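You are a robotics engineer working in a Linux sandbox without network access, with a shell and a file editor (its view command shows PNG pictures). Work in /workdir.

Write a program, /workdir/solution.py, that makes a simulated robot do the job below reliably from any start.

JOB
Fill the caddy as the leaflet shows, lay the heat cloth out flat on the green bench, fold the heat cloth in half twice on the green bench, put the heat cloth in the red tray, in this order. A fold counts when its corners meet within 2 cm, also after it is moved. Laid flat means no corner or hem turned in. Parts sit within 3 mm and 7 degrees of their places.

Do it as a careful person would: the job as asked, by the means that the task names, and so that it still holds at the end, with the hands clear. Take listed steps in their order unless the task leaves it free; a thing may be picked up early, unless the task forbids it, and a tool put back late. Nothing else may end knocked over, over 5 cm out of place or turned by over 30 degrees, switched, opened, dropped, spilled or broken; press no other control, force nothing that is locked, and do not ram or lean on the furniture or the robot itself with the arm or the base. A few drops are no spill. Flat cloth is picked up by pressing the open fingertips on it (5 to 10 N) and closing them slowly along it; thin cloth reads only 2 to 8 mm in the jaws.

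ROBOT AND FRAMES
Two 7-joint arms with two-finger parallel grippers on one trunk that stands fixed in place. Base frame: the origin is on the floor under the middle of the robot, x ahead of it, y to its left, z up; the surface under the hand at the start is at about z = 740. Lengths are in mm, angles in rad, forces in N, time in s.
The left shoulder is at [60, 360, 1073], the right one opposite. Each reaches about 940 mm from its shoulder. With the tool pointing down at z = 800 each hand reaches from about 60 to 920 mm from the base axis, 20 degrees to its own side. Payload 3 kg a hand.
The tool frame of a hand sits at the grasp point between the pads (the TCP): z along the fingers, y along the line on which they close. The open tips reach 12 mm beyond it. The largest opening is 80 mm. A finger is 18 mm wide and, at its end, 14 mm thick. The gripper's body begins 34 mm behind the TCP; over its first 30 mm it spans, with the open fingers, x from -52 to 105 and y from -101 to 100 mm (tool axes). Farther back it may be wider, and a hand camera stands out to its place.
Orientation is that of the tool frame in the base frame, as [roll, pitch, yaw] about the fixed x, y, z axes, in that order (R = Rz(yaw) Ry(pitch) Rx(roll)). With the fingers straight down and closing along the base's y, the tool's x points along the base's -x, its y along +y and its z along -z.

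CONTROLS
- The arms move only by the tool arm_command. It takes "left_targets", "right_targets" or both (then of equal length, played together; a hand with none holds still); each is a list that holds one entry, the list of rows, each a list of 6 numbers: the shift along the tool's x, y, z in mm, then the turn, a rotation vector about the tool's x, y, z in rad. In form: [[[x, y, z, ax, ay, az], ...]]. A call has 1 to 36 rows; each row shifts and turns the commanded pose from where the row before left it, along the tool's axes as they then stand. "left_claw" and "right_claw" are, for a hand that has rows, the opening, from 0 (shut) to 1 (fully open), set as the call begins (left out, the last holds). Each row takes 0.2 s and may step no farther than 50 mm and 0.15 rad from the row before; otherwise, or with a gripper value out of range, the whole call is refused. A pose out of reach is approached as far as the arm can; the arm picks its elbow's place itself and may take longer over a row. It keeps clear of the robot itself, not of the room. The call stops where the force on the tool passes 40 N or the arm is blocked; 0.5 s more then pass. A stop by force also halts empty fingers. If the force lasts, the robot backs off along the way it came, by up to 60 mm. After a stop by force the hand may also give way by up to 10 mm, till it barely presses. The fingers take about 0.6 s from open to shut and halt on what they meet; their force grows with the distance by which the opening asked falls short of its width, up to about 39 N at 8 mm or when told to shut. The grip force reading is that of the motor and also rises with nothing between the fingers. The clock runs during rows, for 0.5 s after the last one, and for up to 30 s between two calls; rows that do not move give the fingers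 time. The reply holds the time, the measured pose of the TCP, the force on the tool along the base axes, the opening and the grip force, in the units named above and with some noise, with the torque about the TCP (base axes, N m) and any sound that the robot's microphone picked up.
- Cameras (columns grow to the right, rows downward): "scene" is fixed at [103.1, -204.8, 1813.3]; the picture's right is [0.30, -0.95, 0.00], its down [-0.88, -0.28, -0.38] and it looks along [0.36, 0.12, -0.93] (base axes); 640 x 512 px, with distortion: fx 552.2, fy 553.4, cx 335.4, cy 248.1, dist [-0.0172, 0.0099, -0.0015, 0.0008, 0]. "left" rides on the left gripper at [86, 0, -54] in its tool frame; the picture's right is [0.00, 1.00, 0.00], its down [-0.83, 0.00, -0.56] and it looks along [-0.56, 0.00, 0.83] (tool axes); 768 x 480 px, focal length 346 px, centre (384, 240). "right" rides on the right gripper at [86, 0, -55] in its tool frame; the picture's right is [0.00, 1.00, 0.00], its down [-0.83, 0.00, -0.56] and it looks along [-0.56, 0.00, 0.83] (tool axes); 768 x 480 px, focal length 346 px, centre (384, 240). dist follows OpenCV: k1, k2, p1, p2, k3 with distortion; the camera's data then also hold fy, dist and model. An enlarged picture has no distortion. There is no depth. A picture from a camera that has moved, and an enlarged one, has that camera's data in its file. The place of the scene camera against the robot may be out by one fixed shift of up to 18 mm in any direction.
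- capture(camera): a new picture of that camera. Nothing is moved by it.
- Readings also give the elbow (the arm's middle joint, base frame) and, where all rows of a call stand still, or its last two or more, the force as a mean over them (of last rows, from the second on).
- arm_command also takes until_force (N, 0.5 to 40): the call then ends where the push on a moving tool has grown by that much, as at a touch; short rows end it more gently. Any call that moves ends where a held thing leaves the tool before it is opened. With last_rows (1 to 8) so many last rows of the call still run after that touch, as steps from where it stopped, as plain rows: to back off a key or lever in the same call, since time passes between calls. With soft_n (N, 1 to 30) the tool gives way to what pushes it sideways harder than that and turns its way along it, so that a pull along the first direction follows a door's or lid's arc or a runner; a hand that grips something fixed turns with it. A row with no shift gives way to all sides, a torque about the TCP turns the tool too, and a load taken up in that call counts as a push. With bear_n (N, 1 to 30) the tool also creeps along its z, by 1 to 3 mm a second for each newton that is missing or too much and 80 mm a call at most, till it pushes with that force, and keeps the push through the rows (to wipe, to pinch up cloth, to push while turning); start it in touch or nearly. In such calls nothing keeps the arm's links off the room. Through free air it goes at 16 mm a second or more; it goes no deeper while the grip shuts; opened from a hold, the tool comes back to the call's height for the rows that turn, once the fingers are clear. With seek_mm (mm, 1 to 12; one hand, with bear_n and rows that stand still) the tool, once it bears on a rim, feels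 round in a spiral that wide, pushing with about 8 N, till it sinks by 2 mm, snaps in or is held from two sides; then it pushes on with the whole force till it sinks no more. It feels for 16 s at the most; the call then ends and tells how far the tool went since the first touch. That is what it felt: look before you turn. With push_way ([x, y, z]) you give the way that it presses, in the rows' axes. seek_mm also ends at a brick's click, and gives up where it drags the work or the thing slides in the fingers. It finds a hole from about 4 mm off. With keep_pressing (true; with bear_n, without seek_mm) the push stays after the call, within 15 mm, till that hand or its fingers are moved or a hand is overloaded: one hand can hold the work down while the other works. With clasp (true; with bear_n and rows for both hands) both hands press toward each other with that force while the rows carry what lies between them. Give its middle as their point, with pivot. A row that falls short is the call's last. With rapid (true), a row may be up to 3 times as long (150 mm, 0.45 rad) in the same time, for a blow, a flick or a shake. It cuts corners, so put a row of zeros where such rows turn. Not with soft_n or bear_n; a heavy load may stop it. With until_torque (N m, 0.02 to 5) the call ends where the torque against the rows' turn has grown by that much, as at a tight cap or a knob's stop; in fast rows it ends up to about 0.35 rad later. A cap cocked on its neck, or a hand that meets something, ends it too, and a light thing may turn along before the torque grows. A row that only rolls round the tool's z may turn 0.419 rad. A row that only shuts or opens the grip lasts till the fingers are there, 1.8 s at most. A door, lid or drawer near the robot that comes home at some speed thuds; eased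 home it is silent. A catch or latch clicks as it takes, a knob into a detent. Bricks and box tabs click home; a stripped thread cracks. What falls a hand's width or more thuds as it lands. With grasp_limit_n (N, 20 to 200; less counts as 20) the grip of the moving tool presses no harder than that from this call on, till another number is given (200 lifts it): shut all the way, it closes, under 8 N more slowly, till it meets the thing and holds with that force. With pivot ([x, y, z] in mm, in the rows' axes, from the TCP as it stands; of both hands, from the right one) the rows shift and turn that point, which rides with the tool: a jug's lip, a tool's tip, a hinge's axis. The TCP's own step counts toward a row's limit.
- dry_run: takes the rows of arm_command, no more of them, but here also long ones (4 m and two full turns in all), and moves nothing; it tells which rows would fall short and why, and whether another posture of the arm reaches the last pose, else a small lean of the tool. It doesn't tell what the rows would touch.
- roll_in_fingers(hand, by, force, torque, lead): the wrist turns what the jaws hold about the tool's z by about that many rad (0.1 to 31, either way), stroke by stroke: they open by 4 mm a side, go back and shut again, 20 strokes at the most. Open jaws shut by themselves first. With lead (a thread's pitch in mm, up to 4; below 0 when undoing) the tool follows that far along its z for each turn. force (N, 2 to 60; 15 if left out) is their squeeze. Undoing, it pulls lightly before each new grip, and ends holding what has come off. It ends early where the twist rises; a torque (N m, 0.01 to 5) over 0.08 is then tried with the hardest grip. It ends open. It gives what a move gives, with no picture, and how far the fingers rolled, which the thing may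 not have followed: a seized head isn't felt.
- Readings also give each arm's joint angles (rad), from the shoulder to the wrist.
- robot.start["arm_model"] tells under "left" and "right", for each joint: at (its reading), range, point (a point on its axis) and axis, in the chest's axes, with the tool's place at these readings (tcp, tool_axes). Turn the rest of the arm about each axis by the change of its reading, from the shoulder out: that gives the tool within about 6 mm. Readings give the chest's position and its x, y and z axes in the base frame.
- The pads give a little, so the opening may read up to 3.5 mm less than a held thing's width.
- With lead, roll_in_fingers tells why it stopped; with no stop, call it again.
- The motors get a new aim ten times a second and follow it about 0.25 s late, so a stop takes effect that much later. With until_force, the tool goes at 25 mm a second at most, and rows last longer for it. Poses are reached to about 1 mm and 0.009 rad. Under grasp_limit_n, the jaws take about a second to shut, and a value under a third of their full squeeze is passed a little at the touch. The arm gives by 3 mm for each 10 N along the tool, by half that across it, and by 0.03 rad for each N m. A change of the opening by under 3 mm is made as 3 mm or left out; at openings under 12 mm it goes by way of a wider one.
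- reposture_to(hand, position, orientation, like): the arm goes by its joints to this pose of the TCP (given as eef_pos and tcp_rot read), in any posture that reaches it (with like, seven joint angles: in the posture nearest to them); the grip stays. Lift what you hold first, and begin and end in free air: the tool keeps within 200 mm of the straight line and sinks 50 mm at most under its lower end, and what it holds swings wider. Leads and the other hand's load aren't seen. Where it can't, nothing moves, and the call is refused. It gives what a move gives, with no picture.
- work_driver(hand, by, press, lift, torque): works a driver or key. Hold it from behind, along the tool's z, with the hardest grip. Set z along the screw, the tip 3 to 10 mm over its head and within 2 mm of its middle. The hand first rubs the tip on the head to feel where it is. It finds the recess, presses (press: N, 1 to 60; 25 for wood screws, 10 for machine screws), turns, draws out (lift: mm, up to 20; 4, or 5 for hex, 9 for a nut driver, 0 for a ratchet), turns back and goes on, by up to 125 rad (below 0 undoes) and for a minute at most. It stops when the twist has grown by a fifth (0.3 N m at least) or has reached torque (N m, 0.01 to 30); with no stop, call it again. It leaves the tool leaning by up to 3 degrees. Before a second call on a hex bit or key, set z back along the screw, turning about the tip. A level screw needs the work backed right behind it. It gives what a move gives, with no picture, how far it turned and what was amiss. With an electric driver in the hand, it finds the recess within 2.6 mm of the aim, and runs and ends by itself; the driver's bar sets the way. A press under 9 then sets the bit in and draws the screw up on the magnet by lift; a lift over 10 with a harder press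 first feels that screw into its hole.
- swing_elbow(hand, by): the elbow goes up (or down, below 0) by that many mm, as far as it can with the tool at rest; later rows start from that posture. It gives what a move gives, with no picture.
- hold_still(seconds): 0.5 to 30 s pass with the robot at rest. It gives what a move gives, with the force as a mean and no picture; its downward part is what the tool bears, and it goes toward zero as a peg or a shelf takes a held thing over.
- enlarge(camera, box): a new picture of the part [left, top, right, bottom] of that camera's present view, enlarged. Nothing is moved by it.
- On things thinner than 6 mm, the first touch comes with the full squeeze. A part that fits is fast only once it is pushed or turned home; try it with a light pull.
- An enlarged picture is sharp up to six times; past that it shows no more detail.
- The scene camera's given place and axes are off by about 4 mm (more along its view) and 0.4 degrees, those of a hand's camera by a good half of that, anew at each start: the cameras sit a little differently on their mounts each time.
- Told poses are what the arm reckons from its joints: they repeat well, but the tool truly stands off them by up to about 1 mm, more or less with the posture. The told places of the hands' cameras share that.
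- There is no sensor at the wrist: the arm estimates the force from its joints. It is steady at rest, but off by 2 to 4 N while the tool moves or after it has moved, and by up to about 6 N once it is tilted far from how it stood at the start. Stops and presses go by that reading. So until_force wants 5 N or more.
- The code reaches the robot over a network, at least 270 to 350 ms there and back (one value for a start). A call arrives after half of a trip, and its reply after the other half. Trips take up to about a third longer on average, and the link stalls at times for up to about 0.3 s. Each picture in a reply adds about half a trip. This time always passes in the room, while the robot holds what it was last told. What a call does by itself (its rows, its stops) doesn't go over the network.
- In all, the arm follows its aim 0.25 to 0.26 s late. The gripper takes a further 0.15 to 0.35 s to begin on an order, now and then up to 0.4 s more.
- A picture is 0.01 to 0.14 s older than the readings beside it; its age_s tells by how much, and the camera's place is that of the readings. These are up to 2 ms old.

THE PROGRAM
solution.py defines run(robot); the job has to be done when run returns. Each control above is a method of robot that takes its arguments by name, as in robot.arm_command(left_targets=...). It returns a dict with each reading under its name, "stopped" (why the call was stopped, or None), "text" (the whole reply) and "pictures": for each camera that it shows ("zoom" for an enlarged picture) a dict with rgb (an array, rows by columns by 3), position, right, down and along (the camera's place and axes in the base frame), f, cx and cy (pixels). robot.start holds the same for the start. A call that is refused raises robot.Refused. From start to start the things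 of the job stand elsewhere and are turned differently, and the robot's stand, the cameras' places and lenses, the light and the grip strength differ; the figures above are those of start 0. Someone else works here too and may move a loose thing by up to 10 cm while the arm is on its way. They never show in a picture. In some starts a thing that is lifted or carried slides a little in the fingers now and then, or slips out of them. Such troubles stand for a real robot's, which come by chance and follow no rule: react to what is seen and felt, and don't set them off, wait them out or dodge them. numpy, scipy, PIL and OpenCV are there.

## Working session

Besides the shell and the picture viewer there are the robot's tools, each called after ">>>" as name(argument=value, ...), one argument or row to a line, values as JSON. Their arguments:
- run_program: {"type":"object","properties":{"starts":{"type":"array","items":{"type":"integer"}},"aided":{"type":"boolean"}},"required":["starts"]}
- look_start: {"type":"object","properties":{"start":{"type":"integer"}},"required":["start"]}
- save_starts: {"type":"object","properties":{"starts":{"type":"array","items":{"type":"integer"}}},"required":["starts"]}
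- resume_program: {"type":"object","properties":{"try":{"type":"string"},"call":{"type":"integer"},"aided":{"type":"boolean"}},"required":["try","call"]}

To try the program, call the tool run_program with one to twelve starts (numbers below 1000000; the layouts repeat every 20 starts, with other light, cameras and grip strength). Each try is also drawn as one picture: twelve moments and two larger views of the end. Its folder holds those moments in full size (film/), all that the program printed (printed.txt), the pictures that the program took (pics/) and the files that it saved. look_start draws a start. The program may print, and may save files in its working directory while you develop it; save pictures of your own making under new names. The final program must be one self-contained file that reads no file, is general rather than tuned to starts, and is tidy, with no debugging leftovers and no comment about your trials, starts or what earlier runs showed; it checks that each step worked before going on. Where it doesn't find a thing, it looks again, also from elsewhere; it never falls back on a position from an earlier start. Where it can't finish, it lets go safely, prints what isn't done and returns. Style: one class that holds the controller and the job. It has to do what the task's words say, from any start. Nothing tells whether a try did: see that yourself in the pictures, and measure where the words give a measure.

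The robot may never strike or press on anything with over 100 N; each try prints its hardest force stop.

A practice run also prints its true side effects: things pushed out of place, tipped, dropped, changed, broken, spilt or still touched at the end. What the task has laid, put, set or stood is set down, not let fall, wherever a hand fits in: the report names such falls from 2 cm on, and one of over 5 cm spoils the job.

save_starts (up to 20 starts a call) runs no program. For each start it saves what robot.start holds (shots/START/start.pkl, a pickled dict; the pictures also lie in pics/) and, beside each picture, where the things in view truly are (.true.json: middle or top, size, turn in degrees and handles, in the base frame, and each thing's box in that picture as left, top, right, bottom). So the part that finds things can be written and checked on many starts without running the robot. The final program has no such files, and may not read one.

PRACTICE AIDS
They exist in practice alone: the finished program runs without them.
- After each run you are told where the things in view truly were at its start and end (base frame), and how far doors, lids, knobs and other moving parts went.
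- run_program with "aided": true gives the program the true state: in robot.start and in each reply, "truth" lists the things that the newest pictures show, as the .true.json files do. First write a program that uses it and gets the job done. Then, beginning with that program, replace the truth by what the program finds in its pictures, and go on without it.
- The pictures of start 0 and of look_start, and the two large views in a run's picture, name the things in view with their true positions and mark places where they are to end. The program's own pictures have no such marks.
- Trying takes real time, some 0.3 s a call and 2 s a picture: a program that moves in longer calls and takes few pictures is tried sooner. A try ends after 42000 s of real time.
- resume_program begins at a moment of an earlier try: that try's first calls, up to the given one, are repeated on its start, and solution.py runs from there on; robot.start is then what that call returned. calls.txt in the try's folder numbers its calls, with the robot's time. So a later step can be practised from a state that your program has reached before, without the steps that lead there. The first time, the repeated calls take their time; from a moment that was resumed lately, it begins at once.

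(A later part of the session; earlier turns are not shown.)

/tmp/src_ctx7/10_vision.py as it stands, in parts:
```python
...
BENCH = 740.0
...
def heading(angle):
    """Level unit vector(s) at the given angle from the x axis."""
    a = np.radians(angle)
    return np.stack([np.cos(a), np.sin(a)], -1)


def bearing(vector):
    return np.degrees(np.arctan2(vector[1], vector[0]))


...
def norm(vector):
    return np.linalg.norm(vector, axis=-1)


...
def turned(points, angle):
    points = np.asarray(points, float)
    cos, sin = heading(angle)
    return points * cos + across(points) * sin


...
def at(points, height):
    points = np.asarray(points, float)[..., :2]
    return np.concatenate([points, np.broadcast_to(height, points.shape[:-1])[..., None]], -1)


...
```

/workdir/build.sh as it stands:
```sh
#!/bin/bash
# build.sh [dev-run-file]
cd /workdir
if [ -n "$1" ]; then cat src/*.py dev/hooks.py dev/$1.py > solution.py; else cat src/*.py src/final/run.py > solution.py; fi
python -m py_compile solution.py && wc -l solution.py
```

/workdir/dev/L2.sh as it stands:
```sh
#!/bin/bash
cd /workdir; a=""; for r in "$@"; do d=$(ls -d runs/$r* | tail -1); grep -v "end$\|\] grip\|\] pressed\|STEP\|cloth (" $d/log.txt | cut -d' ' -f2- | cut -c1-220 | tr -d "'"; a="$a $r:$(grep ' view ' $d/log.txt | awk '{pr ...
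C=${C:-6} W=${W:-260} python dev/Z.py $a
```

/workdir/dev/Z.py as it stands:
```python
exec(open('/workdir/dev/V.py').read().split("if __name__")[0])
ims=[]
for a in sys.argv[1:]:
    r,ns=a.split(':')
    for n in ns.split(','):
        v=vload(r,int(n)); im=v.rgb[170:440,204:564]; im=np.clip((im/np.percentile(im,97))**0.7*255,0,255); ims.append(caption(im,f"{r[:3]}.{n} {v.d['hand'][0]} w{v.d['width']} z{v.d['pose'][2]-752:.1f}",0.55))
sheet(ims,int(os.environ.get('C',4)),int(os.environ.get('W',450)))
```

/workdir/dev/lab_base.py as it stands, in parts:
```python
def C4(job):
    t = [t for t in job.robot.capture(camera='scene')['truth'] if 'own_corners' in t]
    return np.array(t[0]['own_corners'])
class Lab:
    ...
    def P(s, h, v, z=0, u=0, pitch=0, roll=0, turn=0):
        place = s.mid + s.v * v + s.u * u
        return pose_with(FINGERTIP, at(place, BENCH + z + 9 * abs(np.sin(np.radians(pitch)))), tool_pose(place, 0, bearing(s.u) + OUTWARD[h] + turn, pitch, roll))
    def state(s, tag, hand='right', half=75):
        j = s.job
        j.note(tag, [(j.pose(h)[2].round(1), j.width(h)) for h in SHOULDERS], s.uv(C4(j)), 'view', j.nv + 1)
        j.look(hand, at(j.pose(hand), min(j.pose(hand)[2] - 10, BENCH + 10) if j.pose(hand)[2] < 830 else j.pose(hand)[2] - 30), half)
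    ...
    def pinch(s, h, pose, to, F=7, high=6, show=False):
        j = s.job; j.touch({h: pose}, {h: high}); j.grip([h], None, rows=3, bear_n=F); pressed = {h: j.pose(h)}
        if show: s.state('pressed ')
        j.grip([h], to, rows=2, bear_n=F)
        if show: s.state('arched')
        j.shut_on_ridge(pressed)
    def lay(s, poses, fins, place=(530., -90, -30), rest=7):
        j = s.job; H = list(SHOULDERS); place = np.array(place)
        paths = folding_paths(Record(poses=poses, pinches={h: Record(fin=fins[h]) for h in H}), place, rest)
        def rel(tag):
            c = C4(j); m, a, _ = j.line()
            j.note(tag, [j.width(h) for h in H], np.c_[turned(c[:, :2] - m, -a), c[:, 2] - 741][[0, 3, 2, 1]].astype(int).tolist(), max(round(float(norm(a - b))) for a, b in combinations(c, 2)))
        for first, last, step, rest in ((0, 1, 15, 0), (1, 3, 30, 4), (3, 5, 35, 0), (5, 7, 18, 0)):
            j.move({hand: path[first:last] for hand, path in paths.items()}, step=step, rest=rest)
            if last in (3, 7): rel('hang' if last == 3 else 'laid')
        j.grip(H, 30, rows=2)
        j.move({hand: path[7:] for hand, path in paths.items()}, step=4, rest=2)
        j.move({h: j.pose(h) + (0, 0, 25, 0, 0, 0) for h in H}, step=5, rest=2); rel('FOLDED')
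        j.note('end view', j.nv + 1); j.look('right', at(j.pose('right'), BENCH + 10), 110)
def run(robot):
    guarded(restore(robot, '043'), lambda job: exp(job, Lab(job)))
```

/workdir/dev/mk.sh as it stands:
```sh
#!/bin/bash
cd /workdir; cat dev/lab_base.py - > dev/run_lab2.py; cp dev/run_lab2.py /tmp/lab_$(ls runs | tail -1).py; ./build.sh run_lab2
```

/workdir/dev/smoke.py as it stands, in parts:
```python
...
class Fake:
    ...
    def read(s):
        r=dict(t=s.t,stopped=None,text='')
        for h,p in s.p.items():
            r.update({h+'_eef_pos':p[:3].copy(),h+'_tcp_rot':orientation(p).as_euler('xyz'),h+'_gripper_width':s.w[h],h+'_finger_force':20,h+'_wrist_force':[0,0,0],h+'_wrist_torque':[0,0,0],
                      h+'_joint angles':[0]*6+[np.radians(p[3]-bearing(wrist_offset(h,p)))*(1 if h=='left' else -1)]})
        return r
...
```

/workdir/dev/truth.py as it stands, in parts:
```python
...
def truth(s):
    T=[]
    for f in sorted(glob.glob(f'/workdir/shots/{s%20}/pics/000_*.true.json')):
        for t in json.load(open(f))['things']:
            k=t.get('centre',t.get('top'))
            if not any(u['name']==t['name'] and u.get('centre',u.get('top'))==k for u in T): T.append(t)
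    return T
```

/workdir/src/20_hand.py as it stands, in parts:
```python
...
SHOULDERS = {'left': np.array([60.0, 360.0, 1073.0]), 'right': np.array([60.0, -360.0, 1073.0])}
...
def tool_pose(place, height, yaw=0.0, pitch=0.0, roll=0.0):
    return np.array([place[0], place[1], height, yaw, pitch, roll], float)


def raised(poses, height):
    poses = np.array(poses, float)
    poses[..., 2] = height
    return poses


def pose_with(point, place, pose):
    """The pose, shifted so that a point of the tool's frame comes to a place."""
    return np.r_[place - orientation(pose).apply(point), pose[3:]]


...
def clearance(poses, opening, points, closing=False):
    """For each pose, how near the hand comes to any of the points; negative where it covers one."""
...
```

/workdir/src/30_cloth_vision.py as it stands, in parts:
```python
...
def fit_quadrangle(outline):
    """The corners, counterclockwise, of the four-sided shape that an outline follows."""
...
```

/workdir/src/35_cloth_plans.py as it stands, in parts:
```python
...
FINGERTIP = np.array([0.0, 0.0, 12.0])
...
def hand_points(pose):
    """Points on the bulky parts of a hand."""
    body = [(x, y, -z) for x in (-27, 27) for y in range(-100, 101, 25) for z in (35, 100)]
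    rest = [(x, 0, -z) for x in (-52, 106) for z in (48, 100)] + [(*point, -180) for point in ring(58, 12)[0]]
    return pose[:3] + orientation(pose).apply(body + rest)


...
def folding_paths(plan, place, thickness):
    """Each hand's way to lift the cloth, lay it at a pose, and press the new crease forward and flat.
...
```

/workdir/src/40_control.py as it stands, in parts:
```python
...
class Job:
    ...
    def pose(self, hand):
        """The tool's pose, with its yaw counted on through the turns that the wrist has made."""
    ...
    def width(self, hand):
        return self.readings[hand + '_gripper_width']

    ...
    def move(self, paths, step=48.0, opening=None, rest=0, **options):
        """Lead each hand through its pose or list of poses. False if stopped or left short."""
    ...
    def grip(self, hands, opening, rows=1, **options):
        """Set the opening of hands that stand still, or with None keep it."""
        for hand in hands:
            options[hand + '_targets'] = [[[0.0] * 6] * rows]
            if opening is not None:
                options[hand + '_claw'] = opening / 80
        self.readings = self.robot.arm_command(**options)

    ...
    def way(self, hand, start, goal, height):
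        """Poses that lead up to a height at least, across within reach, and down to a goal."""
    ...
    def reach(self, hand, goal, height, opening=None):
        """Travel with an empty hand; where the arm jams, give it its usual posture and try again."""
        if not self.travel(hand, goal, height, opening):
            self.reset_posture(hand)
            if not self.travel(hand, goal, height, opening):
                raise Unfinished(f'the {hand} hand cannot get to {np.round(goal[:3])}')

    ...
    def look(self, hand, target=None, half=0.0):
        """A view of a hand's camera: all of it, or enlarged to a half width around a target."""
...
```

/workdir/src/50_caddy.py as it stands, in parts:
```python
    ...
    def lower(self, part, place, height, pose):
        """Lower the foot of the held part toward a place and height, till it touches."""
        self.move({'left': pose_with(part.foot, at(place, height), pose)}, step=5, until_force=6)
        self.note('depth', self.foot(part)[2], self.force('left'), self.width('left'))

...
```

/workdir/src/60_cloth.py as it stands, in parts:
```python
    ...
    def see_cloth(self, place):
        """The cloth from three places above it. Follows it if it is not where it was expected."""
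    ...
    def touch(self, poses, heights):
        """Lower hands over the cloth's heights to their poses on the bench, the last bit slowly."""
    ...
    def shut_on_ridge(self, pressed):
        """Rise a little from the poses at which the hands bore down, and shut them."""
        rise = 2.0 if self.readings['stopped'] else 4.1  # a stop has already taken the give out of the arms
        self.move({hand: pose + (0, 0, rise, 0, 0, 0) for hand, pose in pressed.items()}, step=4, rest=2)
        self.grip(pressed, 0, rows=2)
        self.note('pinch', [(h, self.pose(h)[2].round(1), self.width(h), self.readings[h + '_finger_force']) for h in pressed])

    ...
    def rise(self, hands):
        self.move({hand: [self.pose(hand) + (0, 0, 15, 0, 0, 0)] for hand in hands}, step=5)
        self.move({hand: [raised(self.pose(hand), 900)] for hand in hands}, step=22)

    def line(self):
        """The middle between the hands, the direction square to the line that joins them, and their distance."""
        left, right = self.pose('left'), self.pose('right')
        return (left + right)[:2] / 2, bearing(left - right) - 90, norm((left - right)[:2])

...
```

```bash
cd /workdir && cut -c1-260 runs/077_start116/log.txt | head -50; cat dev/run_lab.py | head -40
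```

```text
[421] aligned left [0.29 0.44]
[433] cloth (([ 548.51, -108.61]), (1.0088527318640954))
[445] STEP 1 [[370.0, 50.0, 741.0], [400.0, -282.0, 741.0], [727.0, -261.0, 747.0], [702.0, 63.0, 741.0]] {'right': (([ 562., -258.,  752.,   95.,    0.,    0.]), 40), 'left': (([536.,  41., 752., -85.,   0.,   0.]), 40)}
[445] fold to [590. -70.  45.]
[452] pressed [('right', (753.8), ([-2.1, -1.6,  6.9])), ('left', (753.9), ([-0.8,  1.2,  6.8]))]
[463] pinch [('right', (755.5), 2.5, 23.0), ('left', (754.6), 2.9, 4.6)]
[466] folding [2.9, 2.5] ('', [10, 22])
[470] folding [2.9, 2.5] ('', [9, 22])
[474] folding [2.9, 2.5] ('', [7, 13])
[476] folding [2.9, 2.5] ('', [7, 8])
[480] let go ('', [7, 8])
[486] ironed [((754.8), ([-1.1,  1. ,  3.9])), ((754.6), ([-0.5, -0.6,  1.3]))] ('', [7, 7])
[507] cloth (([587.85, -74.49]), (0.5217229109274564))
[507] FOLDED 330.0 [164.22 168.05 335.1  341.06] [3.77 8.36 1.23 1.43] ('', [7, 8])
[507] STEP 2 [[408.0, -11.0, 742.0], [647.0, -245.0, 742.0], [654.0, -247.0, 741.0], [416.0, -10.0, 741.0]] None
[521] STEP 3 [[408.0, -11.0, 742.0], [647.0, -245.0, 742.0], [654.0, -247.0, 741.0], [416.0, -10.0, 741.0]] {'left': (([ 633.,  -30.,  752., -135.,    0.,    0.]), 34), 'right': (([ 543., -121.,  752.,   45.,    0.,    0.]), 34)}
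[521] fold to [530. -90. -30.]
[538] pressed [('right', (754.1), ([-0.7, -0.4,  5.5]))]
[545] pinch [('right', (755.6), 3.6, 23.1)]
[558] pressed [('right', (754.1), ([-1.8, -1.2,  8.2]))]
[565] pinch [('right', (755.5), 2.1, 22.8)]
[573] pressed [('right', (754.3), ([-0.3, -0.4,  6.9]))]
[575] grip ('stopped in row 2 (right hand): the held thing left the tool; the commanded pose is now the measured one', [('right', ([618.7, -45.3, 754.8]), ([-1. , -1. ,  2.1]), 14.3)])
[578] pinch [('right', (756.1), 11.1, 23.0)]
[587] pressed [('right', (754.4), ([-0.6, -0.2,  7.1]))]
[593] pinch [('right', (754.9), 2.1, 22.9)]
[606] pressed [('right', (754.1), ([-1.3,  0.1,  7. ]))]
[612] pinch [('right', (755.6), 3.4, 23.4)]
[621] pressed [('right', (754.4), ([ 0.2, -0.3,  4.4]))]
[622] grip ('stopped in row 2 (right hand): the held thing left the tool; the commanded pose is now the measured one', [('right', ([572.5, -91.4, 754.7]), ([-0.5, -0.6,  1.4]), 12.6)])
[625] pinch [('right', (755.7), 12.6, 16.6)]
[634] pressed [('right', (754.9), ([ 0.8, -0.2,  5.4]))]
[637] grip ('stopped in row 2 (right hand): the held thing left the tool; the commanded pose is now the measured one', [('right', ([ 543.3, -119.9,  755.5]), ([-0.5,  0.5,  2.5]), 12.8)])
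[640] pinch [('right', (756.1), 12.4, 23.3)]
[651] pressed [('left', (754.3), ([-0.8, -0.8,  6.5]))]
[657] pinch [('left', (757.3), 10.9, 21.2)]
[661] folding [4.2, 12.4] ([[0, 0, 46], [19, -32, 64], [41, -11, 25], [67, 52, 0]], [116])
[665] folding [4.2, 12.4] ('', [36, 48])
[668] folding [4.2, 12.4] ('', [22, 52])
[670] folding [5.9, 12.4] ('', [23, 48])
[675] let go ('', [25, 49])
[680] ironed [((762.8), ([-3. ,  4. , 14.4])), ((760.8), ([-2.2,  2.1, 12.8]))] ('', [22, 49])
[686] move (['stopped in row 6 (right hand): the held thing left the tool; the commanded pose is now the measured one'], [('right', ([ 521., -275.,  930.,   72.,   -0.,    0.]), ([ 521., -275.,  930.,   72.,   -0.,    0.]))])
[703] cloth (([596.39, -86.62]), (0.22289657943067034))
[703] FOLDED 165.0 [137.49 149.04 176.07 208.06] [29.04 23.07 28.82 28.53] ([[556, -114, 742], [602, -194, 741], [589, -127, 741], [555, -45, 741]], [35, 68, 69, 89, 92, 156])
[703] STEP 4 [[556.0, -114.0, 742.0], [602.0, -194.0, 741.0], [589.0, -127.0, 741.0], [555.0, -45.0, 741.0]] None
[703] UNFINISHED the cloth is not folded and in the tray
[703] end
def C4(job):
    t = [t for t in job.robot.capture(camera='scene')['truth'] if 'own_corners' in t]
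    return np.array(t[0]['own_corners'])[:, :2]
def close(job, hand): return job.look(hand, at(job.pose(hand), BENCH + 10), 75)
def exp(job):
    lines = open('/workdir/dev/params.txt').read().strip().split('\n')
    P0 = eval(lines[0]); open('/workdir/dev/params.txt', 'w').write('\n'.join(lines[1:] or lines))
    job.note(P0); H = list(SHOULDERS)
    P = P0; c = C4(job)
    a, b = (c[0] + c[3]) / 2, (c[1] + c[2]) / 2; u = unit(b - a); v = across(u); mid = (a + b) / 2 + u * P['off']
    places = dict(right=mid + v * P['inset'], left=mid + v * 146)
    poses = {h: tool_pose(places[h], BENCH + 13, bearing(u) + y) for h, y in (('left', -90), ('right', 90))}
    job.move({h: job.way(h, job.pose(h), raised(poses[h], 800), 960) for h in H}, opening=42, rest=1)
    def state(tag):
        job.note(tag, [(job.pose(h)[2].round(1), job.width(h), job.readings[h + '_finger_force']) for h in H], ((C4(job) - c) @ u)[[0, 1, 3, 2]].round().astype(int).tolist(), job.nv + 1)
        close(job, 'right')
    def pinch(h, pose, to, F=7, show=False):
        job.touch({h: pose}, {h: 8})
        job.grip([h], None, rows=3, bear_n=F); z0 = job.pose(h)
        job.grip([h], to, rows=2, bear_n=F); stopped = job.readings['stopped']
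        if show: state('arched')
        job.move({h: z0 + (0, 0, 2 + 0.3 * F * (not stopped), 0, 0, 0)}, step=4, rest=2)
        job.grip([h], 0, rows=2)
    pinch('left', poses['left'], 17)
    for step in P['steps']:
        if step[0] == 'z': job.move({h: raised(poses[h], 752 + z) + np.r_[v * (step[3] if h == 'right' and len(step) > 3 else 0), 0, 0, 0, 0] for h, z in zip(H, step[1:3])}, step=6, rest=2)
        elif step[0] == 'w': job.grip(['right'], step[1], rows=2)
        elif step[0] == 'p': pinch('right', poses['right'] + np.r_[v * step[1], 0, 0, 0, 0], *step[2:], show=True)
        else: state('lifted')
    middle, angle, span = job.line(); dz = (job.pose('right') - job.pose('left'))[2]
    job.move({h: raised(job.pose(h), 752 + 70) for h in H}, step=8, opening=0, rest=2); state('lifted')
    up = 70; end = P['end']; place = np.array([530., -90, -30])
    stations = [(*middle, 196 - up, angle)] + [(*placed((65 - run, 0), place), rise - up, place[2]) for run, rise in ((220, 196), (220, 171), (10 + 1.23 * end, end + 4), (0, end))]
    paths = job.carried(stations)
    def rel(tag):
        c = np.array([t for t in job.robot.capture(camera='scene')['truth'] if 'own_corners' in t][0]['own_corners']); m, a, _ = job.line()
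        job.note(tag, [job.width(h) for h in H], np.c_[turned(c[:, :2] - m, -a), c[:, 2] - 741][[0, 3, 2, 1]].astype(int).tolist(), max(round(float(norm(a - b))) for a, b in combinations(c, 2)))
    for part, step, rest in ((slice(0, 1), 22, 0), (slice(1, 3), 30, 4), (slice(3, 5), 35, 0)):
        job.move({hand: path[part] for hand, path in paths.items()}, step=step, rest=rest)
        if rest: rel('hanging')
```

```bash
cd /workdir && for r in 063 064 065 066; do echo == $r; grep -v "grip\|pressed" runs/${r}_start116/log.txt | cut -c1-200 | head -14; done; python - <<E
import sys,glob,pickle,numpy as np
for s in (114,115,116,122,125,113):
    f=sorted(glob.glob(f'/workdir/runs/043_start{s}/log.txt'))[0]
    L=[l for l in open(f) if 'STEP' in l or 'flaws []' in l]
    for a,b in zip(L,L[1:]):
        if 'flaws []' in a: print(s,b[:200].strip())
E
```

```text
== 063
[515] {'F': 7, 'w': 42, 'stages': (23,), 'rise': 2, 'pitch': -8, 'inset': 12, 'trials': [{'off': 0}, {'off': -3}, {'off': 3}]}
[532] arched 0 [((754.5), 19.1, 0.0), ((755.8), 19.1, 0.0)] [13, -11, 8, -9] [False] 1
[543] lifted 0 [((768.7), 4.6, 16.8), ((769.6), 2.7, 9.4)] [19, -17, 9, -12] [False, False] 2
[552] undone [11, -4, 0, -1]
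[563] arched 1 [((754.4), 17.6, 0.4), ((755.7), 19.1, 0.0)] [9, -8, 7, -10] [False] 3
[570] lifted 1 [((768.3), 4.2, 20.8), ((769.8), 2.5, 19.1)] [12, -12, 4, -14] [False, False] 4
[579] undone [-6, -11, -3, -13]
[591] arched 2 [((754.5), 17.2, 1.3), ((755.8), 17.2, 1.9)] [0, -9, 1, -3] [False] 5
[598] lifted 2 [((767.5), 3.6, 22.5), ((768.5), 2.5, 22.7)] [6, -13, 4, -1] [False, False] 6
[598] end
== 064
[515] {'F': 12, 'w': 44, 'stages': (14, 28), 'rise': 1.5, 'pitch': 0, 'inset': 12, 'trials': [{'off': 0}, {'off': -3}, {'off': 3}]}
[535] arched 0 [((754.2), 12.0, 1.3), ((754.6), 15.1, 0.0)] [16, -15, 12, -11] [False, False] 1
[541] lifted 0 [((766.4), 4.2, 22.8), ((767.7), 2.5, 23.6)] [19, -19, 9, -11] [False, False, False] 2
[550] undone [11, -1, 1, 0]
[563] arched 1 [((754.2), 12.8, 2.1), ((754.7), 16.4, 2.9)] [13, -11, 10, -11] [False, False] 3
[570] lifted 1 [((767.7), 0.0, 18.2), ((767.9), 2.5, 23.4)] [18, -15, 5, -12] [False, False, False] 4
[579] undone [-6, -15, -3, -12]
[591] arched 2 [((754.9), 12.0, 0.4), ((755.1), 13.0, 0.1)] [4, -3, 5, 3] [False, True] 5
[599] lifted 2 [((767.9), 4.2, 23.1), ((767.7), 2.1, 17.6)] [4, -10, 5, 0] [False, True, False] 6
[599] end
== 065
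[515] {'F': 7, 'w': 44, 'stages': (10, 20, 30), 'rise': 1.5, 'pitch': 0, 'inset': 5, 'trials': [{'off': 0}, {'off': -3}, {'off': 3}]}
[535] arched 0 [((754.4), 12.2, 0.8), ((754.9), 13.7, 2.0)] [14, -15, 12, -11] [False, False, False] 1
[542] lifted 0 [((768.3), 4.6, 23.1), ((768.2), 2.5, 22.9)] [21, -18, 12, -12] [False, False, False, False] 2
[551] undone [6, -3, -2, -4]
[565] arched 1 [((754.5), 12.6, 2.0), ((754.7), 12.8, 1.4)] [15, -11, 8, -10] [False, False, False] 3
[572] lifted 1 [((767.6), 4.6, 23.4), ((768.0), 2.5, 23.0)] [13, -16, 2, -13] [False, False, False, False] 4
[581] undone [-6, -13, -4, -12]
[595] arched 2 [((754.4), 12.6, 2.0), ((754.8), 13.9, 1.1)] [1, -15, 1, -5] [False, False, False] 5
[605] lifted 2 [((767.3), 4.2, 3.5), ((768.8), 2.5, 23.0)] [6, -13, 4, 1] [False, False, False, False] 6
[605] end
== 066
[515] {'off': 0, 'inset': 16, 'steps': [('z', 40, 40), 's', ('w', 40), 's', ('z', 40, 8), 's', ('w', 0), 's'], 'end': 9, 'iron': (7, 40)}
[538] lifted [((792.1), 4.2, 20.5), ((792.1), 2.5, 20.8)] [27, -26, 18, -21] 1
[541] lifted [((792.0), 4.2, 21.0), ((792.0), 40.5, 0.0)] [28, -27, 18, -21] 2
[545] lifted [((792.0), 4.2, 20.9), ((760.2), 40.5, 0.1)] [28, -27, 18, -21] 3
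[552] lifted [((792.1), 4.2, 20.7), ((760.3), 4.4, 6.9)] [35, -32, 20, -25] 4
[556] lifted [((821.6), 4.2, 20.9), ((821.3), 4.4, 7.2)] [63, -60, 47, -52] 5
[563] hanging [4.2, 4.4] [[-22, -98, 40], [-15, -81, 19], [19, -83, 21], [28, -88, 43]] 52
[566] laid [4.4, 4.2] [[-131, -100, 0], [-152, -82, 6], [-149, -84, 0], [-117, -92, 0]] 37
[575] FOLDED [30.4, 30.2] [[-161, -97, 0], [-184, -80, 6], [-182, -83, 0], [-150, -92, 0]] 37
[575] lifted [((784.6), 30.4, 0.0), ((784.0), 30.2, 0.1)] [118, -208, 87, -247] 6
[575] end
114 [855] STEP 8 [[696.0, 66.0, 750.0], [697.0, -262.0, 741.0], [360.0, -268.0, 741.0], [369.0, 63.0, 760.0]] None
115 [648] STEP 7 [[644.0, 148.0, 747.0], [746.0, -166.0, 741.0], [427.0, -270.0, 741.0], [332.0, 44.0, 751.0]] None
116 [408] STEP 2 [[370.0, 50.0, 741.0], [400.0, -282.0, 741.0], [727.0, -261.0, 747.0], [702.0, 63.0, 741.0]] None
122 [535] STEP 6 [[418.0, 144.0, 741.0], [431.0, -185.0, 741.0], [755.0, -185.0, 743.0], [752.0, 143.0, 741.0]] None
125 [525] STEP 5 [[344.0, -18.0, 753.0], [375.0, -339.0, 741.0], [698.0, -323.0, 745.0], [674.0, 13.0, 741.0]] None
113 [531] STEP 4 [[296.0, 58.0, 741.0], [265.0, -275.0, 741.0], [589.0, -309.0, 742.0], [622.0, 5.0, 754.0]] None
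```

```bash
cd /workdir
python - <<E
import re
s=open('/workdir/dev/lab_base.py').read()
a=s.index("    def lay(s"); b=s.index("def run(robot)")
s=s[:a]+'''    def rel(s, tag):
        j = s.job; c = C4(j); m, a, _ = j.line()
        j.note(tag, [j.width(h) for h in SHOULDERS], np.c_[turned(c[:, :2] - m, -a), c[:, 2] - 741][[0, 3, 2, 1]].astype(int).tolist(), max(round(float(norm(a - b))) for a, b in combinations(c, 2)))
    def scoop(s, h, pose, inward, F=6, stages=(33, 26, 19), show=False, share=1.0):
        j = s.job; j.touch({h: pose}, {h: 6}); j.grip([h], None, rows=3, bear_n=F); p = j.pose(h); w = j.width(h)
        if show: s.state('pressed %s' % j.pose(h)[3:].round(1))
        for o in stages:
            p = p + np.r_[inward * (w - o) / 2 * share, 0, 0, 0, 0]; w = o
            j.move({h: raised(p, j.pose(h)[2])}, step=2, opening=o, rest=1, bear_n=F)
        if show: s.state('arched')
        j.shut_on_ridge({h: p})
    def lay(s, poses, place=(530., -90, -30), show=True):
        j = s.job; paths = folding_paths(Record(poses=poses), np.array(place), 3.5)
        for first, last, step, rest in ((0, 1, 15, 0), (1, 3, 30, 4), (3, 5, 35, 0), (5, 7, 18, 0)):
            j.move({hand: path[first:last] for hand, path in paths.items()}, step=step, rest=rest)
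            if last in (3, 7): s.rel('hang' if last == 3 else 'laid')
            if last in (3, 7) and show: s.state('', half=110)
        return paths
    def top(s):
        j = s.job; c = C4(j); cl = j.see_cloth(np.array([500., -80])); j.note('top view', j.nv)
        q = fit_quadrangle(cl.outline); j.note('sides', norm(np.roll(q, -1, 0) - q), j.truth())
'''+s[b:]
open('/workdir/dev/lab_base.py','w').write(s)
E
dev/mk.sh <<E
def exp(job, L):
    R, S = 'right', 'left'; H = [S, R]
    poses = {R: L.P(R, 18, z=2.3, u=-8, roll=4.5, turn=-90), S: L.P(S, 148, u=-1, pitch=-20)}
    job.move({R: job.way(R, job.pose(R), poses[R] + (0, 0, 30, 0, 0, 0), 960)}, opening=42, rest=1)
    L.scoop(R, poses[R], L.v, show=True); L.state('scooped')
    poses[R] = raised(job.pose(R), poses[R][2])
    job.note(poses, clearance(poses[R], 80, hand_points(poses[S])))
    job.move({R: job.pose(R) + np.r_[-L.v * 14, 0, 0, 0, 0]}, step=4, rest=2); poses[R][:2] -= L.v * 14; L.state('drawn')
    c = C4(job); sh = ((c[2] + c[3])[:2] / 2 - L.mid) @ L.v
    poses[S] = L.P(S, 148 + sh, u=-1, pitch=-20)
    job.move({S: job.way(S, job.pose(S), poses[S] + (0, 0, 30, 0, 0, 0), 960)}, opening=42, rest=1)
    L.pinch(S, poses[S], 17); L.state('spine', 'left')
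    paths = L.lay(poses)
    job.grip(H, 30, rows=2)
    job.move({h: p[7] for h, p in paths.items()}, step=5); L.rel('let go'); L.state('', half=110)
    job.grip(H, 0, rows=2)
    job.move({h: p[8:] for h, p in paths.items()}, step=3, rest=2); L.rel('ironed')
    job.rise(H); L.top()
E
```

```text
2067 solution.py
```

>>> resume_program(
  try="062_start116",
  call=239,
  aided=true,
)

```text
start 116: the program ran to its end; ended at 617 s after 63 calls; force stops 0; side effects: kit tray was pushed out of place; picture: runs/078_start116/film.png
truly, at the start (base frame, mm): wooden caddy middle [519.0, 327.0, 757.0], turned -82.0 degrees; green stringer tube middle [617.0, 415.0, 797.0], turned -101.0 degrees; red stringer tube middle [622.0, 293.0, 797.0], turned -71.0 degrees; blue stringer tube middle [617.0, 201.0, 797.0], turned -62.0 degrees; black stringer tube middle [615.0, 124.0, 797.0], turned -69.0 degrees; short candle middle [412.0, 466.0, 779.0], turned -113.0 degrees; short candle middle [356.0, 261.0, 779.0], turned -127.0 degrees; candle block middle [559.0, 172.0, 765.0], turned -37.0 degrees; glue bottle middle [445.0, 543.0, 784.0], turned 109.0 degrees; heat cloth middle [537.0, -24.0, 759.0], its own corners [[526.0, 71.0, 747.0], [455.0, -52.0, 741.0], [499.0, -168.0, 741.0], [672.0, 14.0, 741.0]], 30% lying open; green bench top [670.0, -7.0, 740.0], turned 90.0 degrees; kit tray top [540.0, -385.0, 744.0], turned -90.0 degrees; leaflet middle [829.0, 302.0, 873.0], turned -99.0 degrees; red tray middle [540.0, -385.0, 755.0], turned -90.0 degrees
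truly, at the end (base frame, mm): wooden caddy middle [519.0, 328.0, 757.0], turned -83.0 degrees; green stringer tube middle [556.0, 269.0, 805.0], turned -104.0 degrees; red stringer tube middle [539.0, 394.0, 805.0], turned -71.0 degrees; blue stringer tube middle [550.0, 311.0, 805.0], turned -63.0 degrees; black stringer tube middle [545.0, 352.0, 805.0], turned -62.0 degrees; short candle middle [490.0, 343.0, 787.0], turned -150.0 degrees; short candle middle [484.0, 384.0, 787.0], turned -128.0 degrees; candle block middle [493.0, 306.0, 773.0], turned -82.0 degrees; glue bottle middle [500.0, 264.0, 792.0], turned 107.0 degrees; heat cloth middle [532.0, -54.0, 755.0], its own corners [[419.0, -57.0, 741.0], [497.0, -33.0, 741.0], [431.0, -25.0, 741.0], [421.0, -41.0, 741.0]], 24% lying open; green bench top [670.0, -7.0, 740.0], turned 90.0 degrees; kit tray top [541.0, -470.0, 744.0], turned -90.0 degrees; red tray middle [541.0, -470.0, 755.0], turned -90.0 degrees
```

```bash
cd /workdir && C=5 W=320 dev/L2.sh 078
```

```text
start [[-173, -4, 1], [-169, 0, 0], [162, -4, 2], [169, 0, 3]]
arched [((1079.5), 80.0), ((755.3), 19.1)] [[-166, 0, 1], [-162, 5, 0], [157, 2, 2], [164, 3, 3]] view 2
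pinch [(right, (757.2), 0.0, 18.4)]
scooped [((1079.5), 80.0), ((757.2), 0.0)] [[-167, 1, 1], [-162, 5, 0], [158, 2, 2], [164, 4, 3]] view 3
{right: ([ 550.5 , -100.2 ,  754.26,  -45.53,   -0.23,    4.5 ]), left: ([ 643.82,  -18.21,  754.35, -135.78,  -20.  ,    0.  ])} [-4.76]
drawn [((1079.5), 80.0), ((757.5), 0.0)] [[-167, 1, 1], [-162, 5, 0], [158, 2, 2], [164, 4, 3]] view 4
pinch [(left, (756.9), 4.0, 23.1)]
spine [((756.9), 4.0), ((757.4), 0.0)] [[-170, 16, 2], [-165, 19, 0], [159, 20, 3], [166, 23, 3]] view 5
hang [4.0, 0.0] [[-15, 29, 0], [-10, 37, 0], [6, 36, 0], [8, 32, 1]] 24
 [((923.1), 4.0), ((925.9), 0.0)] [[-220, -3, 0], [-218, 7, 0], [-198, 7, 1], [-201, 10, 0]] view 6
laid [4.2, 0.0] [[-180, -27, 0], [-184, -9, 0], [-182, 8, 0], [-122, 33, 0]] 84
 [((762.4), 4.2), ((760.4), 0.0)] [[-132, -38, 0], [-140, -22, 0], [-93, 37, 0], [-144, -4, 0]] view 7
let go [30.2, 30.0] [[-183, -30, 0], [-187, -11, 0], [-185, 5, 0], [-124, 33, 0]] 87
 [((781.5), 30.2), ((779.9), 30.0)] [[-133, -40, 0], [-141, -24, 0], [-93, 37, 0], [-145, -7, 0]] view 8
ironed [0.0, 0.0] [[-196, -27, 0], [-201, -11, 0], [-202, 6, 0], [-140, 32, 0]] 82
top view 11
sides [164.47 167.87 174.03 165.01] ([[0, 0, 0], [78, 24, 0], [12, 32, 0], [2, 16, 0]], [82])
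```

View /workdir/v/m.png

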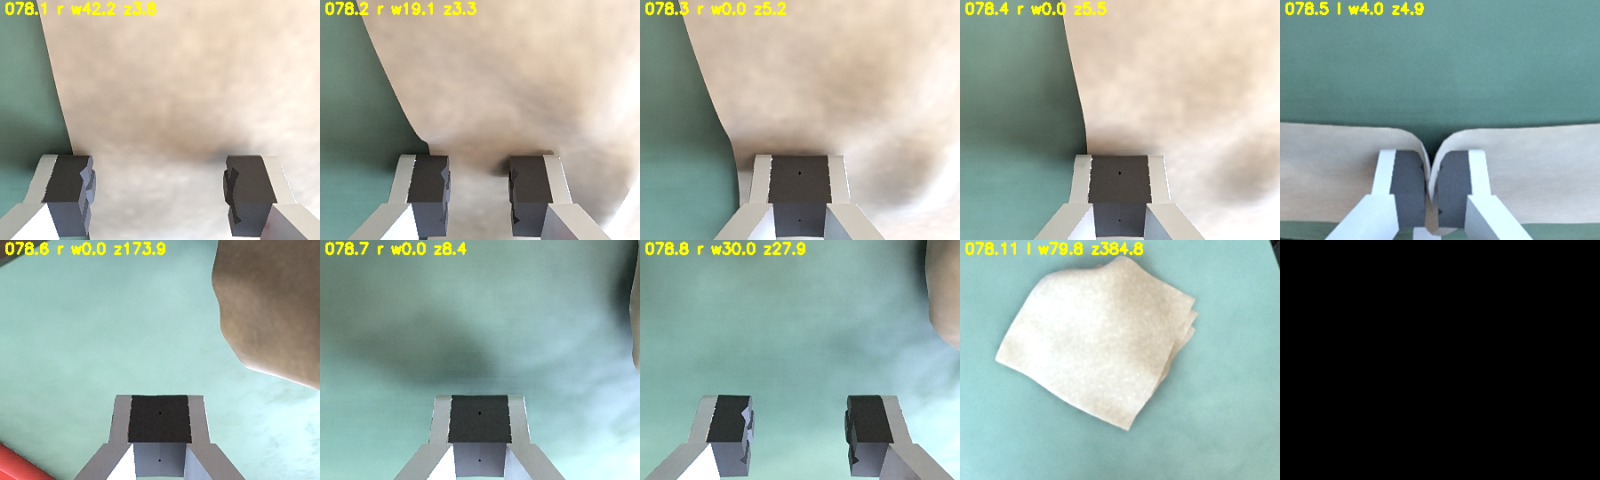

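```bash
cd /workdir
python - <<E
s=open('/workdir/dev/lab_base.py').read()
s=s.replace("    def top(s):",'''    def rel1(s, tag, h, a):
        j = s.job; c = C4(j); m = j.pose(h)
        j.note(tag, j.width(h), m[2].round(), np.c_[turned(c[:, :2] - m[:2], -a), c[:, 2] - 741][[0, 3, 2, 1]].astype(int).tolist(), max(round(float(norm(a - b))) for a, b in combinations(c, 2)))
    def watch(s, target, half=170):
        j = s.job; j.note('side view', j.nv + 1); j.look('right', np.array(target, float), half)
    def top(s):''')
open('/workdir/dev/lab_base.py','w').write(s)
E
dev/mk.sh <<E
def exp(job, L):
    R, S = 'right', 'left'
    pose = L.P(S, 148, u=-1, pitch=-22)
    job.move({S: job.way(S, job.pose(S), pose + (0, 0, 30, 0, 0, 0), 960)}, opening=42, rest=1)
    job.reach(R, tool_pose((690, -330), 1000, 130, -22), 1000, 80)
    L.pinch(S, pose, 17); L.state('spine', 'left')
    A = -30; end = np.array([600., -130]); yaw = A - 90
    P = lambda ahead, rise, pitch=23: pose_with(FINGERTIP, at(end + heading(A) * ahead, BENCH + rise + 3), tool_pose(end, 0, yaw, pitch))
    mid = pose + np.r_[-L.v * 30, 120, 0, 10, 0]
    job.move({S: mid}, step=15, rest=1); L.rel1('half up', S, bearing(L.u)); L.watch([*mid[:2], 800])
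    mid = pose + np.r_[-L.v * 140, 265, 0, 45, 0]
    job.move({S: mid}, step=15, rest=5); L.rel1('hang', S, bearing(L.u)); L.watch([*mid[:2], 880])
    job.move({S: [P(-300, 265), P(-300, 232)]}, step=22, rest=5); L.rel1('hang', S, A); L.watch([*P(-300, 0)[:2], 860])
    job.move({S: [P(-112, 150), P(-52, 82)]}, step=35); L.rel1('half', S, A); L.watch([*P(-130, 0)[:2], 790])
    job.move({S: [P(-10, 27), P(0, 7)]}, step=18); L.rel1('laid', S, A); L.watch([*P(-100, 0)[:2], 760])
    job.grip([S], 30, rows=2)
    job.move({S: P(2, 26)}, step=5); L.rel1('let go', S, A); L.state('', 'left', 110)
    job.rise([S]); L.watch([*P(-100, 0)[:2], 760]); L.top()
E
```

```text
2072 solution.py
```

>>> resume_program(
  try="062_start116",
  call=239,
  aided=true,
)

```text
start 116: the program ran to its end; ended at 595 s after 46 calls; force stops 0; side effects: kit tray was pushed out of place; picture: runs/079_start116/film.png
truly, at the start (base frame, mm): wooden caddy middle [519.0, 327.0, 757.0], turned -82.0 degrees; green stringer tube middle [617.0, 415.0, 797.0], turned -101.0 degrees; red stringer tube middle [622.0, 293.0, 797.0], turned -71.0 degrees; blue stringer tube middle [617.0, 201.0, 797.0], turned -62.0 degrees; black stringer tube middle [615.0, 124.0, 797.0], turned -69.0 degrees; short candle middle [412.0, 466.0, 779.0], turned -113.0 degrees; short candle middle [356.0, 261.0, 779.0], turned -127.0 degrees; candle block middle [559.0, 172.0, 765.0], turned -37.0 degrees; glue bottle middle [445.0, 543.0, 784.0], turned 109.0 degrees; heat cloth middle [537.0, -24.0, 759.0], its own corners [[526.0, 71.0, 747.0], [455.0, -52.0, 741.0], [499.0, -168.0, 741.0], [672.0, 14.0, 741.0]], 30% lying open; green bench top [670.0, -7.0, 740.0], turned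 90.0 degrees; kit tray top [540.0, -385.0, 744.0], turned -90.0 degrees; leaflet middle [829.0, 302.0, 873.0], turned -99.0 degrees; red tray middle [540.0, -385.0, 755.0], turned -90.0 degrees
truly, at the end (base frame, mm): wooden caddy middle [519.0, 328.0, 757.0], turned -83.0 degrees; green stringer tube middle [556.0, 269.0, 805.0], turned -104.0 degrees; red stringer tube middle [539.0, 394.0, 805.0], turned -71.0 degrees; blue stringer tube middle [550.0, 311.0, 805.0], turned -63.0 degrees; black stringer tube middle [545.0, 352.0, 805.0], turned -62.0 degrees; short candle middle [490.0, 343.0, 787.0], turned -150.0 degrees; short candle middle [484.0, 384.0, 787.0], turned -128.0 degrees; candle block middle [493.0, 306.0, 773.0], turned -82.0 degrees; glue bottle middle [500.0, 264.0, 792.0], turned 107.0 degrees; heat cloth middle [517.0, -92.0, 744.0], its own corners [[410.0, -44.0, 746.0], [422.0, -58.0, 742.0], [419.0, -38.0, 741.0], [414.0, -38.0, 745.0]], 27% lying open; green bench top [670.0, -7.0, 740.0], turned 90.0 degrees; kit tray top [541.0, -470.0, 744.0], turned -90.0 degrees; red tray middle [541.0, -470.0, 755.0], turned -90.0 degrees
```

```bash
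cd /workdir && C=5 W=320 dev/L2.sh 079
```

```text
start [[-173, -4, 1], [-169, 0, 0], [162, -4, 2], [169, 0, 3]]
pinch [(left, (756.6), 3.8, 23.1)]
spine [((756.6), 3.8), ((1000.5), 80.0)] [[-170, 7, 2], [-167, 9, 0], [159, 10, 2], [166, 13, 3]] view 1
half up 3.8 874.0 [[-132, -77, 2], [-127, -76, 0], [130, -70, 3], [125, -75, 2]] 263
side view 2
hang 3.8 1019.0 [[-11, -8, 46], [-7, -5, 48], [9, 1, 47], [16, -11, 53]] 29
side view 3
hang 3.8 986.0 [[-10, -7, 13], [-8, -2, 15], [10, 2, 14], [18, -10, 20]] 30
side view 4
half 3.8 836.0 [[-181, -8, 1], [-177, -2, 1], [-172, 0, 0], [-153, -19, 0]] 31
side view 5
laid 3.8 763.0 [[-206, -15, 5], [-206, -9, 5], [-201, -5, 0], [-190, -21, 1]] 21
side view 6
let go 29.8 778.0 [[-209, -16, 5], [-209, -8, 4], [-204, -6, 0], [-192, -22, 1]] 22
 [((777.5), 29.8), ((1000.3), 80.0)] [[-146, -33, 5], [-147, -26, 4], [-127, -35, 1], [-144, -23, 0]] view 7
side view 8
top view 11
sides [175.66 169.03 168.46 174.49] ([[0, 0, 5], [12, -14, 1], [9, 6, 0], [4, 6, 4]], [22])
```

View /workdir/v/m.png

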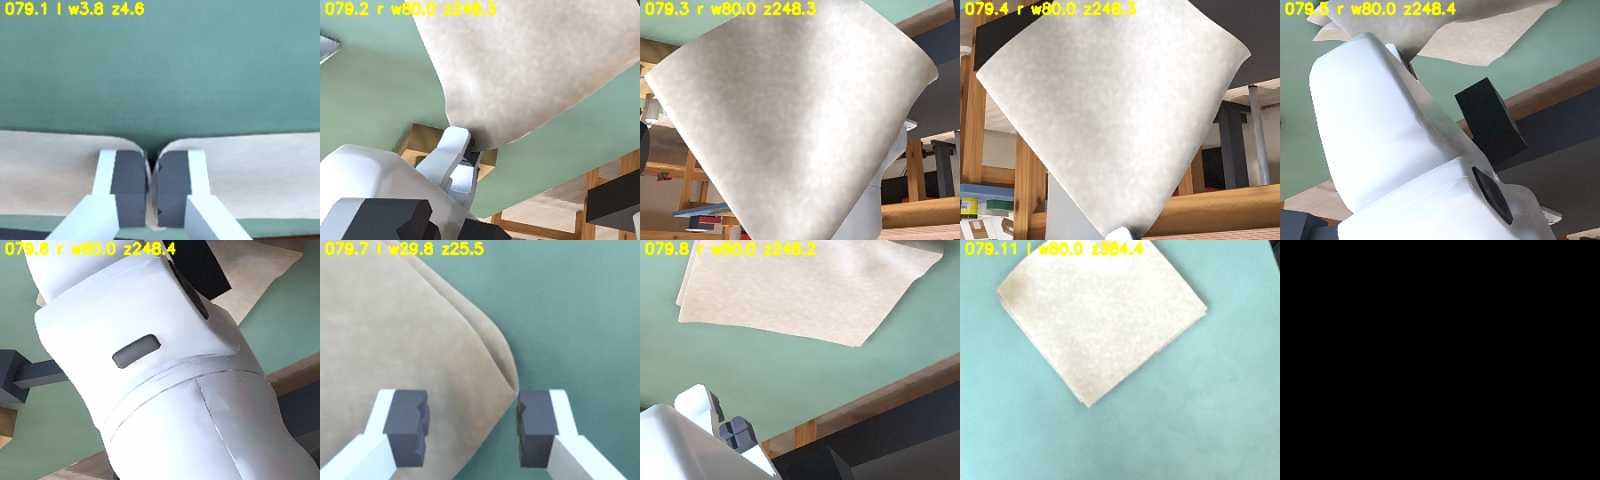

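```bash
cd /workdir
dev/mk.sh <<E
def exp(job, L):
    R, S = 'right', 'left'
    pose = L.P(S, 148, u=-1, pitch=-22)
    job.move({S: job.way(S, job.pose(S), pose + (0, 0, 30, 0, 0, 0), 960)}, opening=42, rest=1)
    L.pinch(S, pose, 17)
    mid = pose + np.r_[-L.v * 30, 120, 0, 10, 0]
    job.move({S: [mid, pose + np.r_[-L.v * 140, 265, 0, 45, 0]]}, step=15, rest=3)
    centre = np.array([530., -70]); yaw = -120
    def lay(way, pitch=23, roll=0, drag=0, lift=True):
        A = -30 if way > 0 else 150; end = centre + heading(A) * 105
        P = lambda ahead, rise, r=0: pose_with(FINGERTIP, at(end + heading(A) * ahead, BENCH + rise + 3), tool_pose(end, 0, yaw, pitch, r * way))
        job.move({S: [P(-280 - drag, 255), P(-280 - drag, 232)]}, step=22, rest=4); L.rel1(f'-- way {way} pitch {pitch} roll {roll} drag {drag} hang', S, A)
        job.move({S: [P(-112 - drag, 150, roll / 2), P(-52 - drag, 82, roll)]}, step=35)
        job.move({S: [P(-10 - drag, 27, roll), P(-drag, 9, roll)]}, step=18); L.rel1('laid', S, A)
        if drag: job.move({S: P(0, 9, roll)}, step=18); L.rel1('dragged', S, A)
        if lift: job.move({S: [P(-60, 140), P(-150, 255)]}, step=25)
        return P, A
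    lay(1, drag=40); lay(-1, drag=40); lay(1, pitch=10); lay(1, pitch=32); lay(1, roll=-14); lay(1, roll=14)
    P, A = lay(-1, lift=False)
    job.grip([S], 30, rows=2)
    job.move({S: P(2, 26)}, step=5); L.rel1('let go', S, A); L.state('', 'left', 110)
    job.rise([S]); L.top()
E
```

```text
2076 solution.py
```

>>> resume_program(
  try="062_start116",
  call=239,
  aided=true,
)

```text
start 116: the program ran to its end; ended at 654 s after 72 calls; force stops 0; side effects: kit tray was pushed out of place; picture: runs/080_start116/film.png
truly, at the start (base frame, mm): wooden caddy middle [519.0, 327.0, 757.0], turned -82.0 degrees; green stringer tube middle [617.0, 415.0, 797.0], turned -101.0 degrees; red stringer tube middle [622.0, 293.0, 797.0], turned -71.0 degrees; blue stringer tube middle [617.0, 201.0, 797.0], turned -62.0 degrees; black stringer tube middle [615.0, 124.0, 797.0], turned -69.0 degrees; short candle middle [412.0, 466.0, 779.0], turned -113.0 degrees; short candle middle [356.0, 261.0, 779.0], turned -127.0 degrees; candle block middle [559.0, 172.0, 765.0], turned -37.0 degrees; glue bottle middle [445.0, 543.0, 784.0], turned 109.0 degrees; heat cloth middle [537.0, -24.0, 759.0], its own corners [[526.0, 71.0, 747.0], [455.0, -52.0, 741.0], [499.0, -168.0, 741.0], [672.0, 14.0, 741.0]], 30% lying open; green bench top [670.0, -7.0, 740.0], turned 90.0 degrees; kit tray top [540.0, -385.0, 744.0], turned -90.0 degrees; leaflet middle [829.0, 302.0, 873.0], turned -99.0 degrees; red tray middle [540.0, -385.0, 755.0], turned -90.0 degrees
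truly, at the end (base frame, mm): wooden caddy middle [519.0, 328.0, 757.0], turned -83.0 degrees; green stringer tube middle [556.0, 269.0, 805.0], turned -104.0 degrees; red stringer tube middle [539.0, 394.0, 805.0], turned -71.0 degrees; blue stringer tube middle [550.0, 311.0, 805.0], turned -63.0 degrees; black stringer tube middle [545.0, 352.0, 805.0], turned -62.0 degrees; short candle middle [490.0, 343.0, 787.0], turned -150.0 degrees; short candle middle [484.0, 384.0, 787.0], turned -128.0 degrees; candle block middle [493.0, 306.0, 773.0], turned -82.0 degrees; glue bottle middle [500.0, 264.0, 792.0], turned 107.0 degrees; heat cloth middle [509.0, -63.0, 754.0], its own corners [[570.0, -127.0, 741.0], [600.0, -130.0, 741.0], [608.0, -117.0, 741.0], [585.0, -92.0, 741.0]], 23% lying open; green bench top [670.0, -7.0, 740.0], turned 90.0 degrees; kit tray top [541.0, -470.0, 744.0], turned -90.0 degrees; red tray middle [541.0, -470.0, 755.0], turned -90.0 degrees
```

```bash
cd /workdir && C=2 W=500 dev/L2.sh 080
```

```text
start [[-173, -4, 1], [-169, 0, 0], [162, -4, 2], [169, 0, 3]]
pinch [(left, (756.6), 3.8, 21.8)]
-- way 1 pitch 23 roll 0 drag 40 hang 3.8 986.0 [[-18, -5, 13], [-15, -1, 14], [4, 6, 13], [12, -7, 19]] 32
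laid 3.8 765.0 [[-208, -9, 4], [-206, -3, 4], [-202, 2, 0], [-190, -16, 1]] 22
dragged 3.8 763.0 [[-208, -12, 4], [-207, -6, 4], [-202, 0, 0], [-190, -18, 1]] 22
move ([left hand out of reach, approached as far as the arm can: row 9 (row 9: the arm is stretched; short by 10.0 mm and 0.0 rad)], [(left, ([ 649., -145., 1009., -120.,   23.,    0.]), ([ 714., -182.,  986., -120.,
-- way -1 pitch 23 roll 0 drag 40 hang 3.8 1009.0 [[17, 5, 40], [14, -5, 36], [4, -9, 36], [4, 6, 42]] 21
laid 3.8 764.0 [[-158, 9, 0], [-160, -6, 0], [-191, -5, 0], [-192, 12, 0]] 37
dragged 3.8 763.0 [[-176, 13, 0], [-172, -1, 0], [-197, 3, 0], [-193, 24, 0]] 33
-- way 1 pitch 10 roll 0 drag 0 hang 3.8 987.0 [[-8, -32, 21], [-2, -15, 29], [10, -21, 19], [8, -38, 22]] 26
laid 4.0 764.0 [[-204, -39, 11], [-196, -22, 14], [-201, -22, 0], [-192, -37, 0]] 21
-- way 1 pitch 32 roll 0 drag 0 hang 3.8 986.0 [[3, 13, 18], [11, 27, 23], [23, 30, 19], [27, 24, 19]] 26
laid 3.8 764.0 [[-203, 0, 0], [-198, 22, 14], [-200, 26, 2], [-197, 22, 0]] 27
-- way 1 pitch 23 roll -14 drag 0 hang 3.8 986.0 [[-4, -20, 19], [1, 2, 20], [13, 3, 15], [14, -3, 15]] 30
move ([left hand out of reach, approached as far as the arm can: row 5 (row 5: the arm is stretched; short by 12.0 mm and 0.0 rad)], [(left, ([ 610., -120.,  781., -120.,   23.,  -14.]), ([ 621., -128.,  763., -120.,
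laid 3.8 781.0 [[-206, -27, 0], [-202, -3, 15], [-204, 0, 2], [-203, -4, 0]] 28
-- way 1 pitch 23 roll 14 drag 0 hang 3.8 986.0 [[-6, -17, 20], [1, 6, 20], [13, 6, 16], [12, -3, 15]] 32
laid 3.8 764.0 [[-200, -17, 0], [-194, 5, 15], [-196, 9, 2], [-195, 2, 0]] 28
move ([left hand out of reach, approached as far as the arm can: row 10 (row 10: the arm is stretched; short by 15.0 mm and 0.0 rad)], [(left, ([ 650., -144., 1010., -120.,   23.,    0.]), ([ 679., -162.,  986., -120
-- way -1 pitch 23 roll 0 drag 0 hang 3.8 1010.0 [[2, 21, 44], [-8, 0, 44], [-22, 1, 40], [-21, 8, 40]] 32
laid 3.8 764.0 [[-167, 23, 0], [-161, -12, 0], [-193, -3, 0], [-192, 11, 0]] 39
let go 29.8 780.0 [[-170, 23, 0], [-165, -13, 0], [-197, -3, 0], [-197, 11, 0]] 41
 [((780.2), 29.8), ((1079.1), 80.0)] [[26, 24, 0], [11, 58, 0], [49, 43, 0], [45, 58, 0]] view 1
top view 4
sides [157.6  164.55 163.59 164.29] ([[0, 0, 0], [30, -3, 0], [38, 10, 0], [15, 35, 0]], [41])
```

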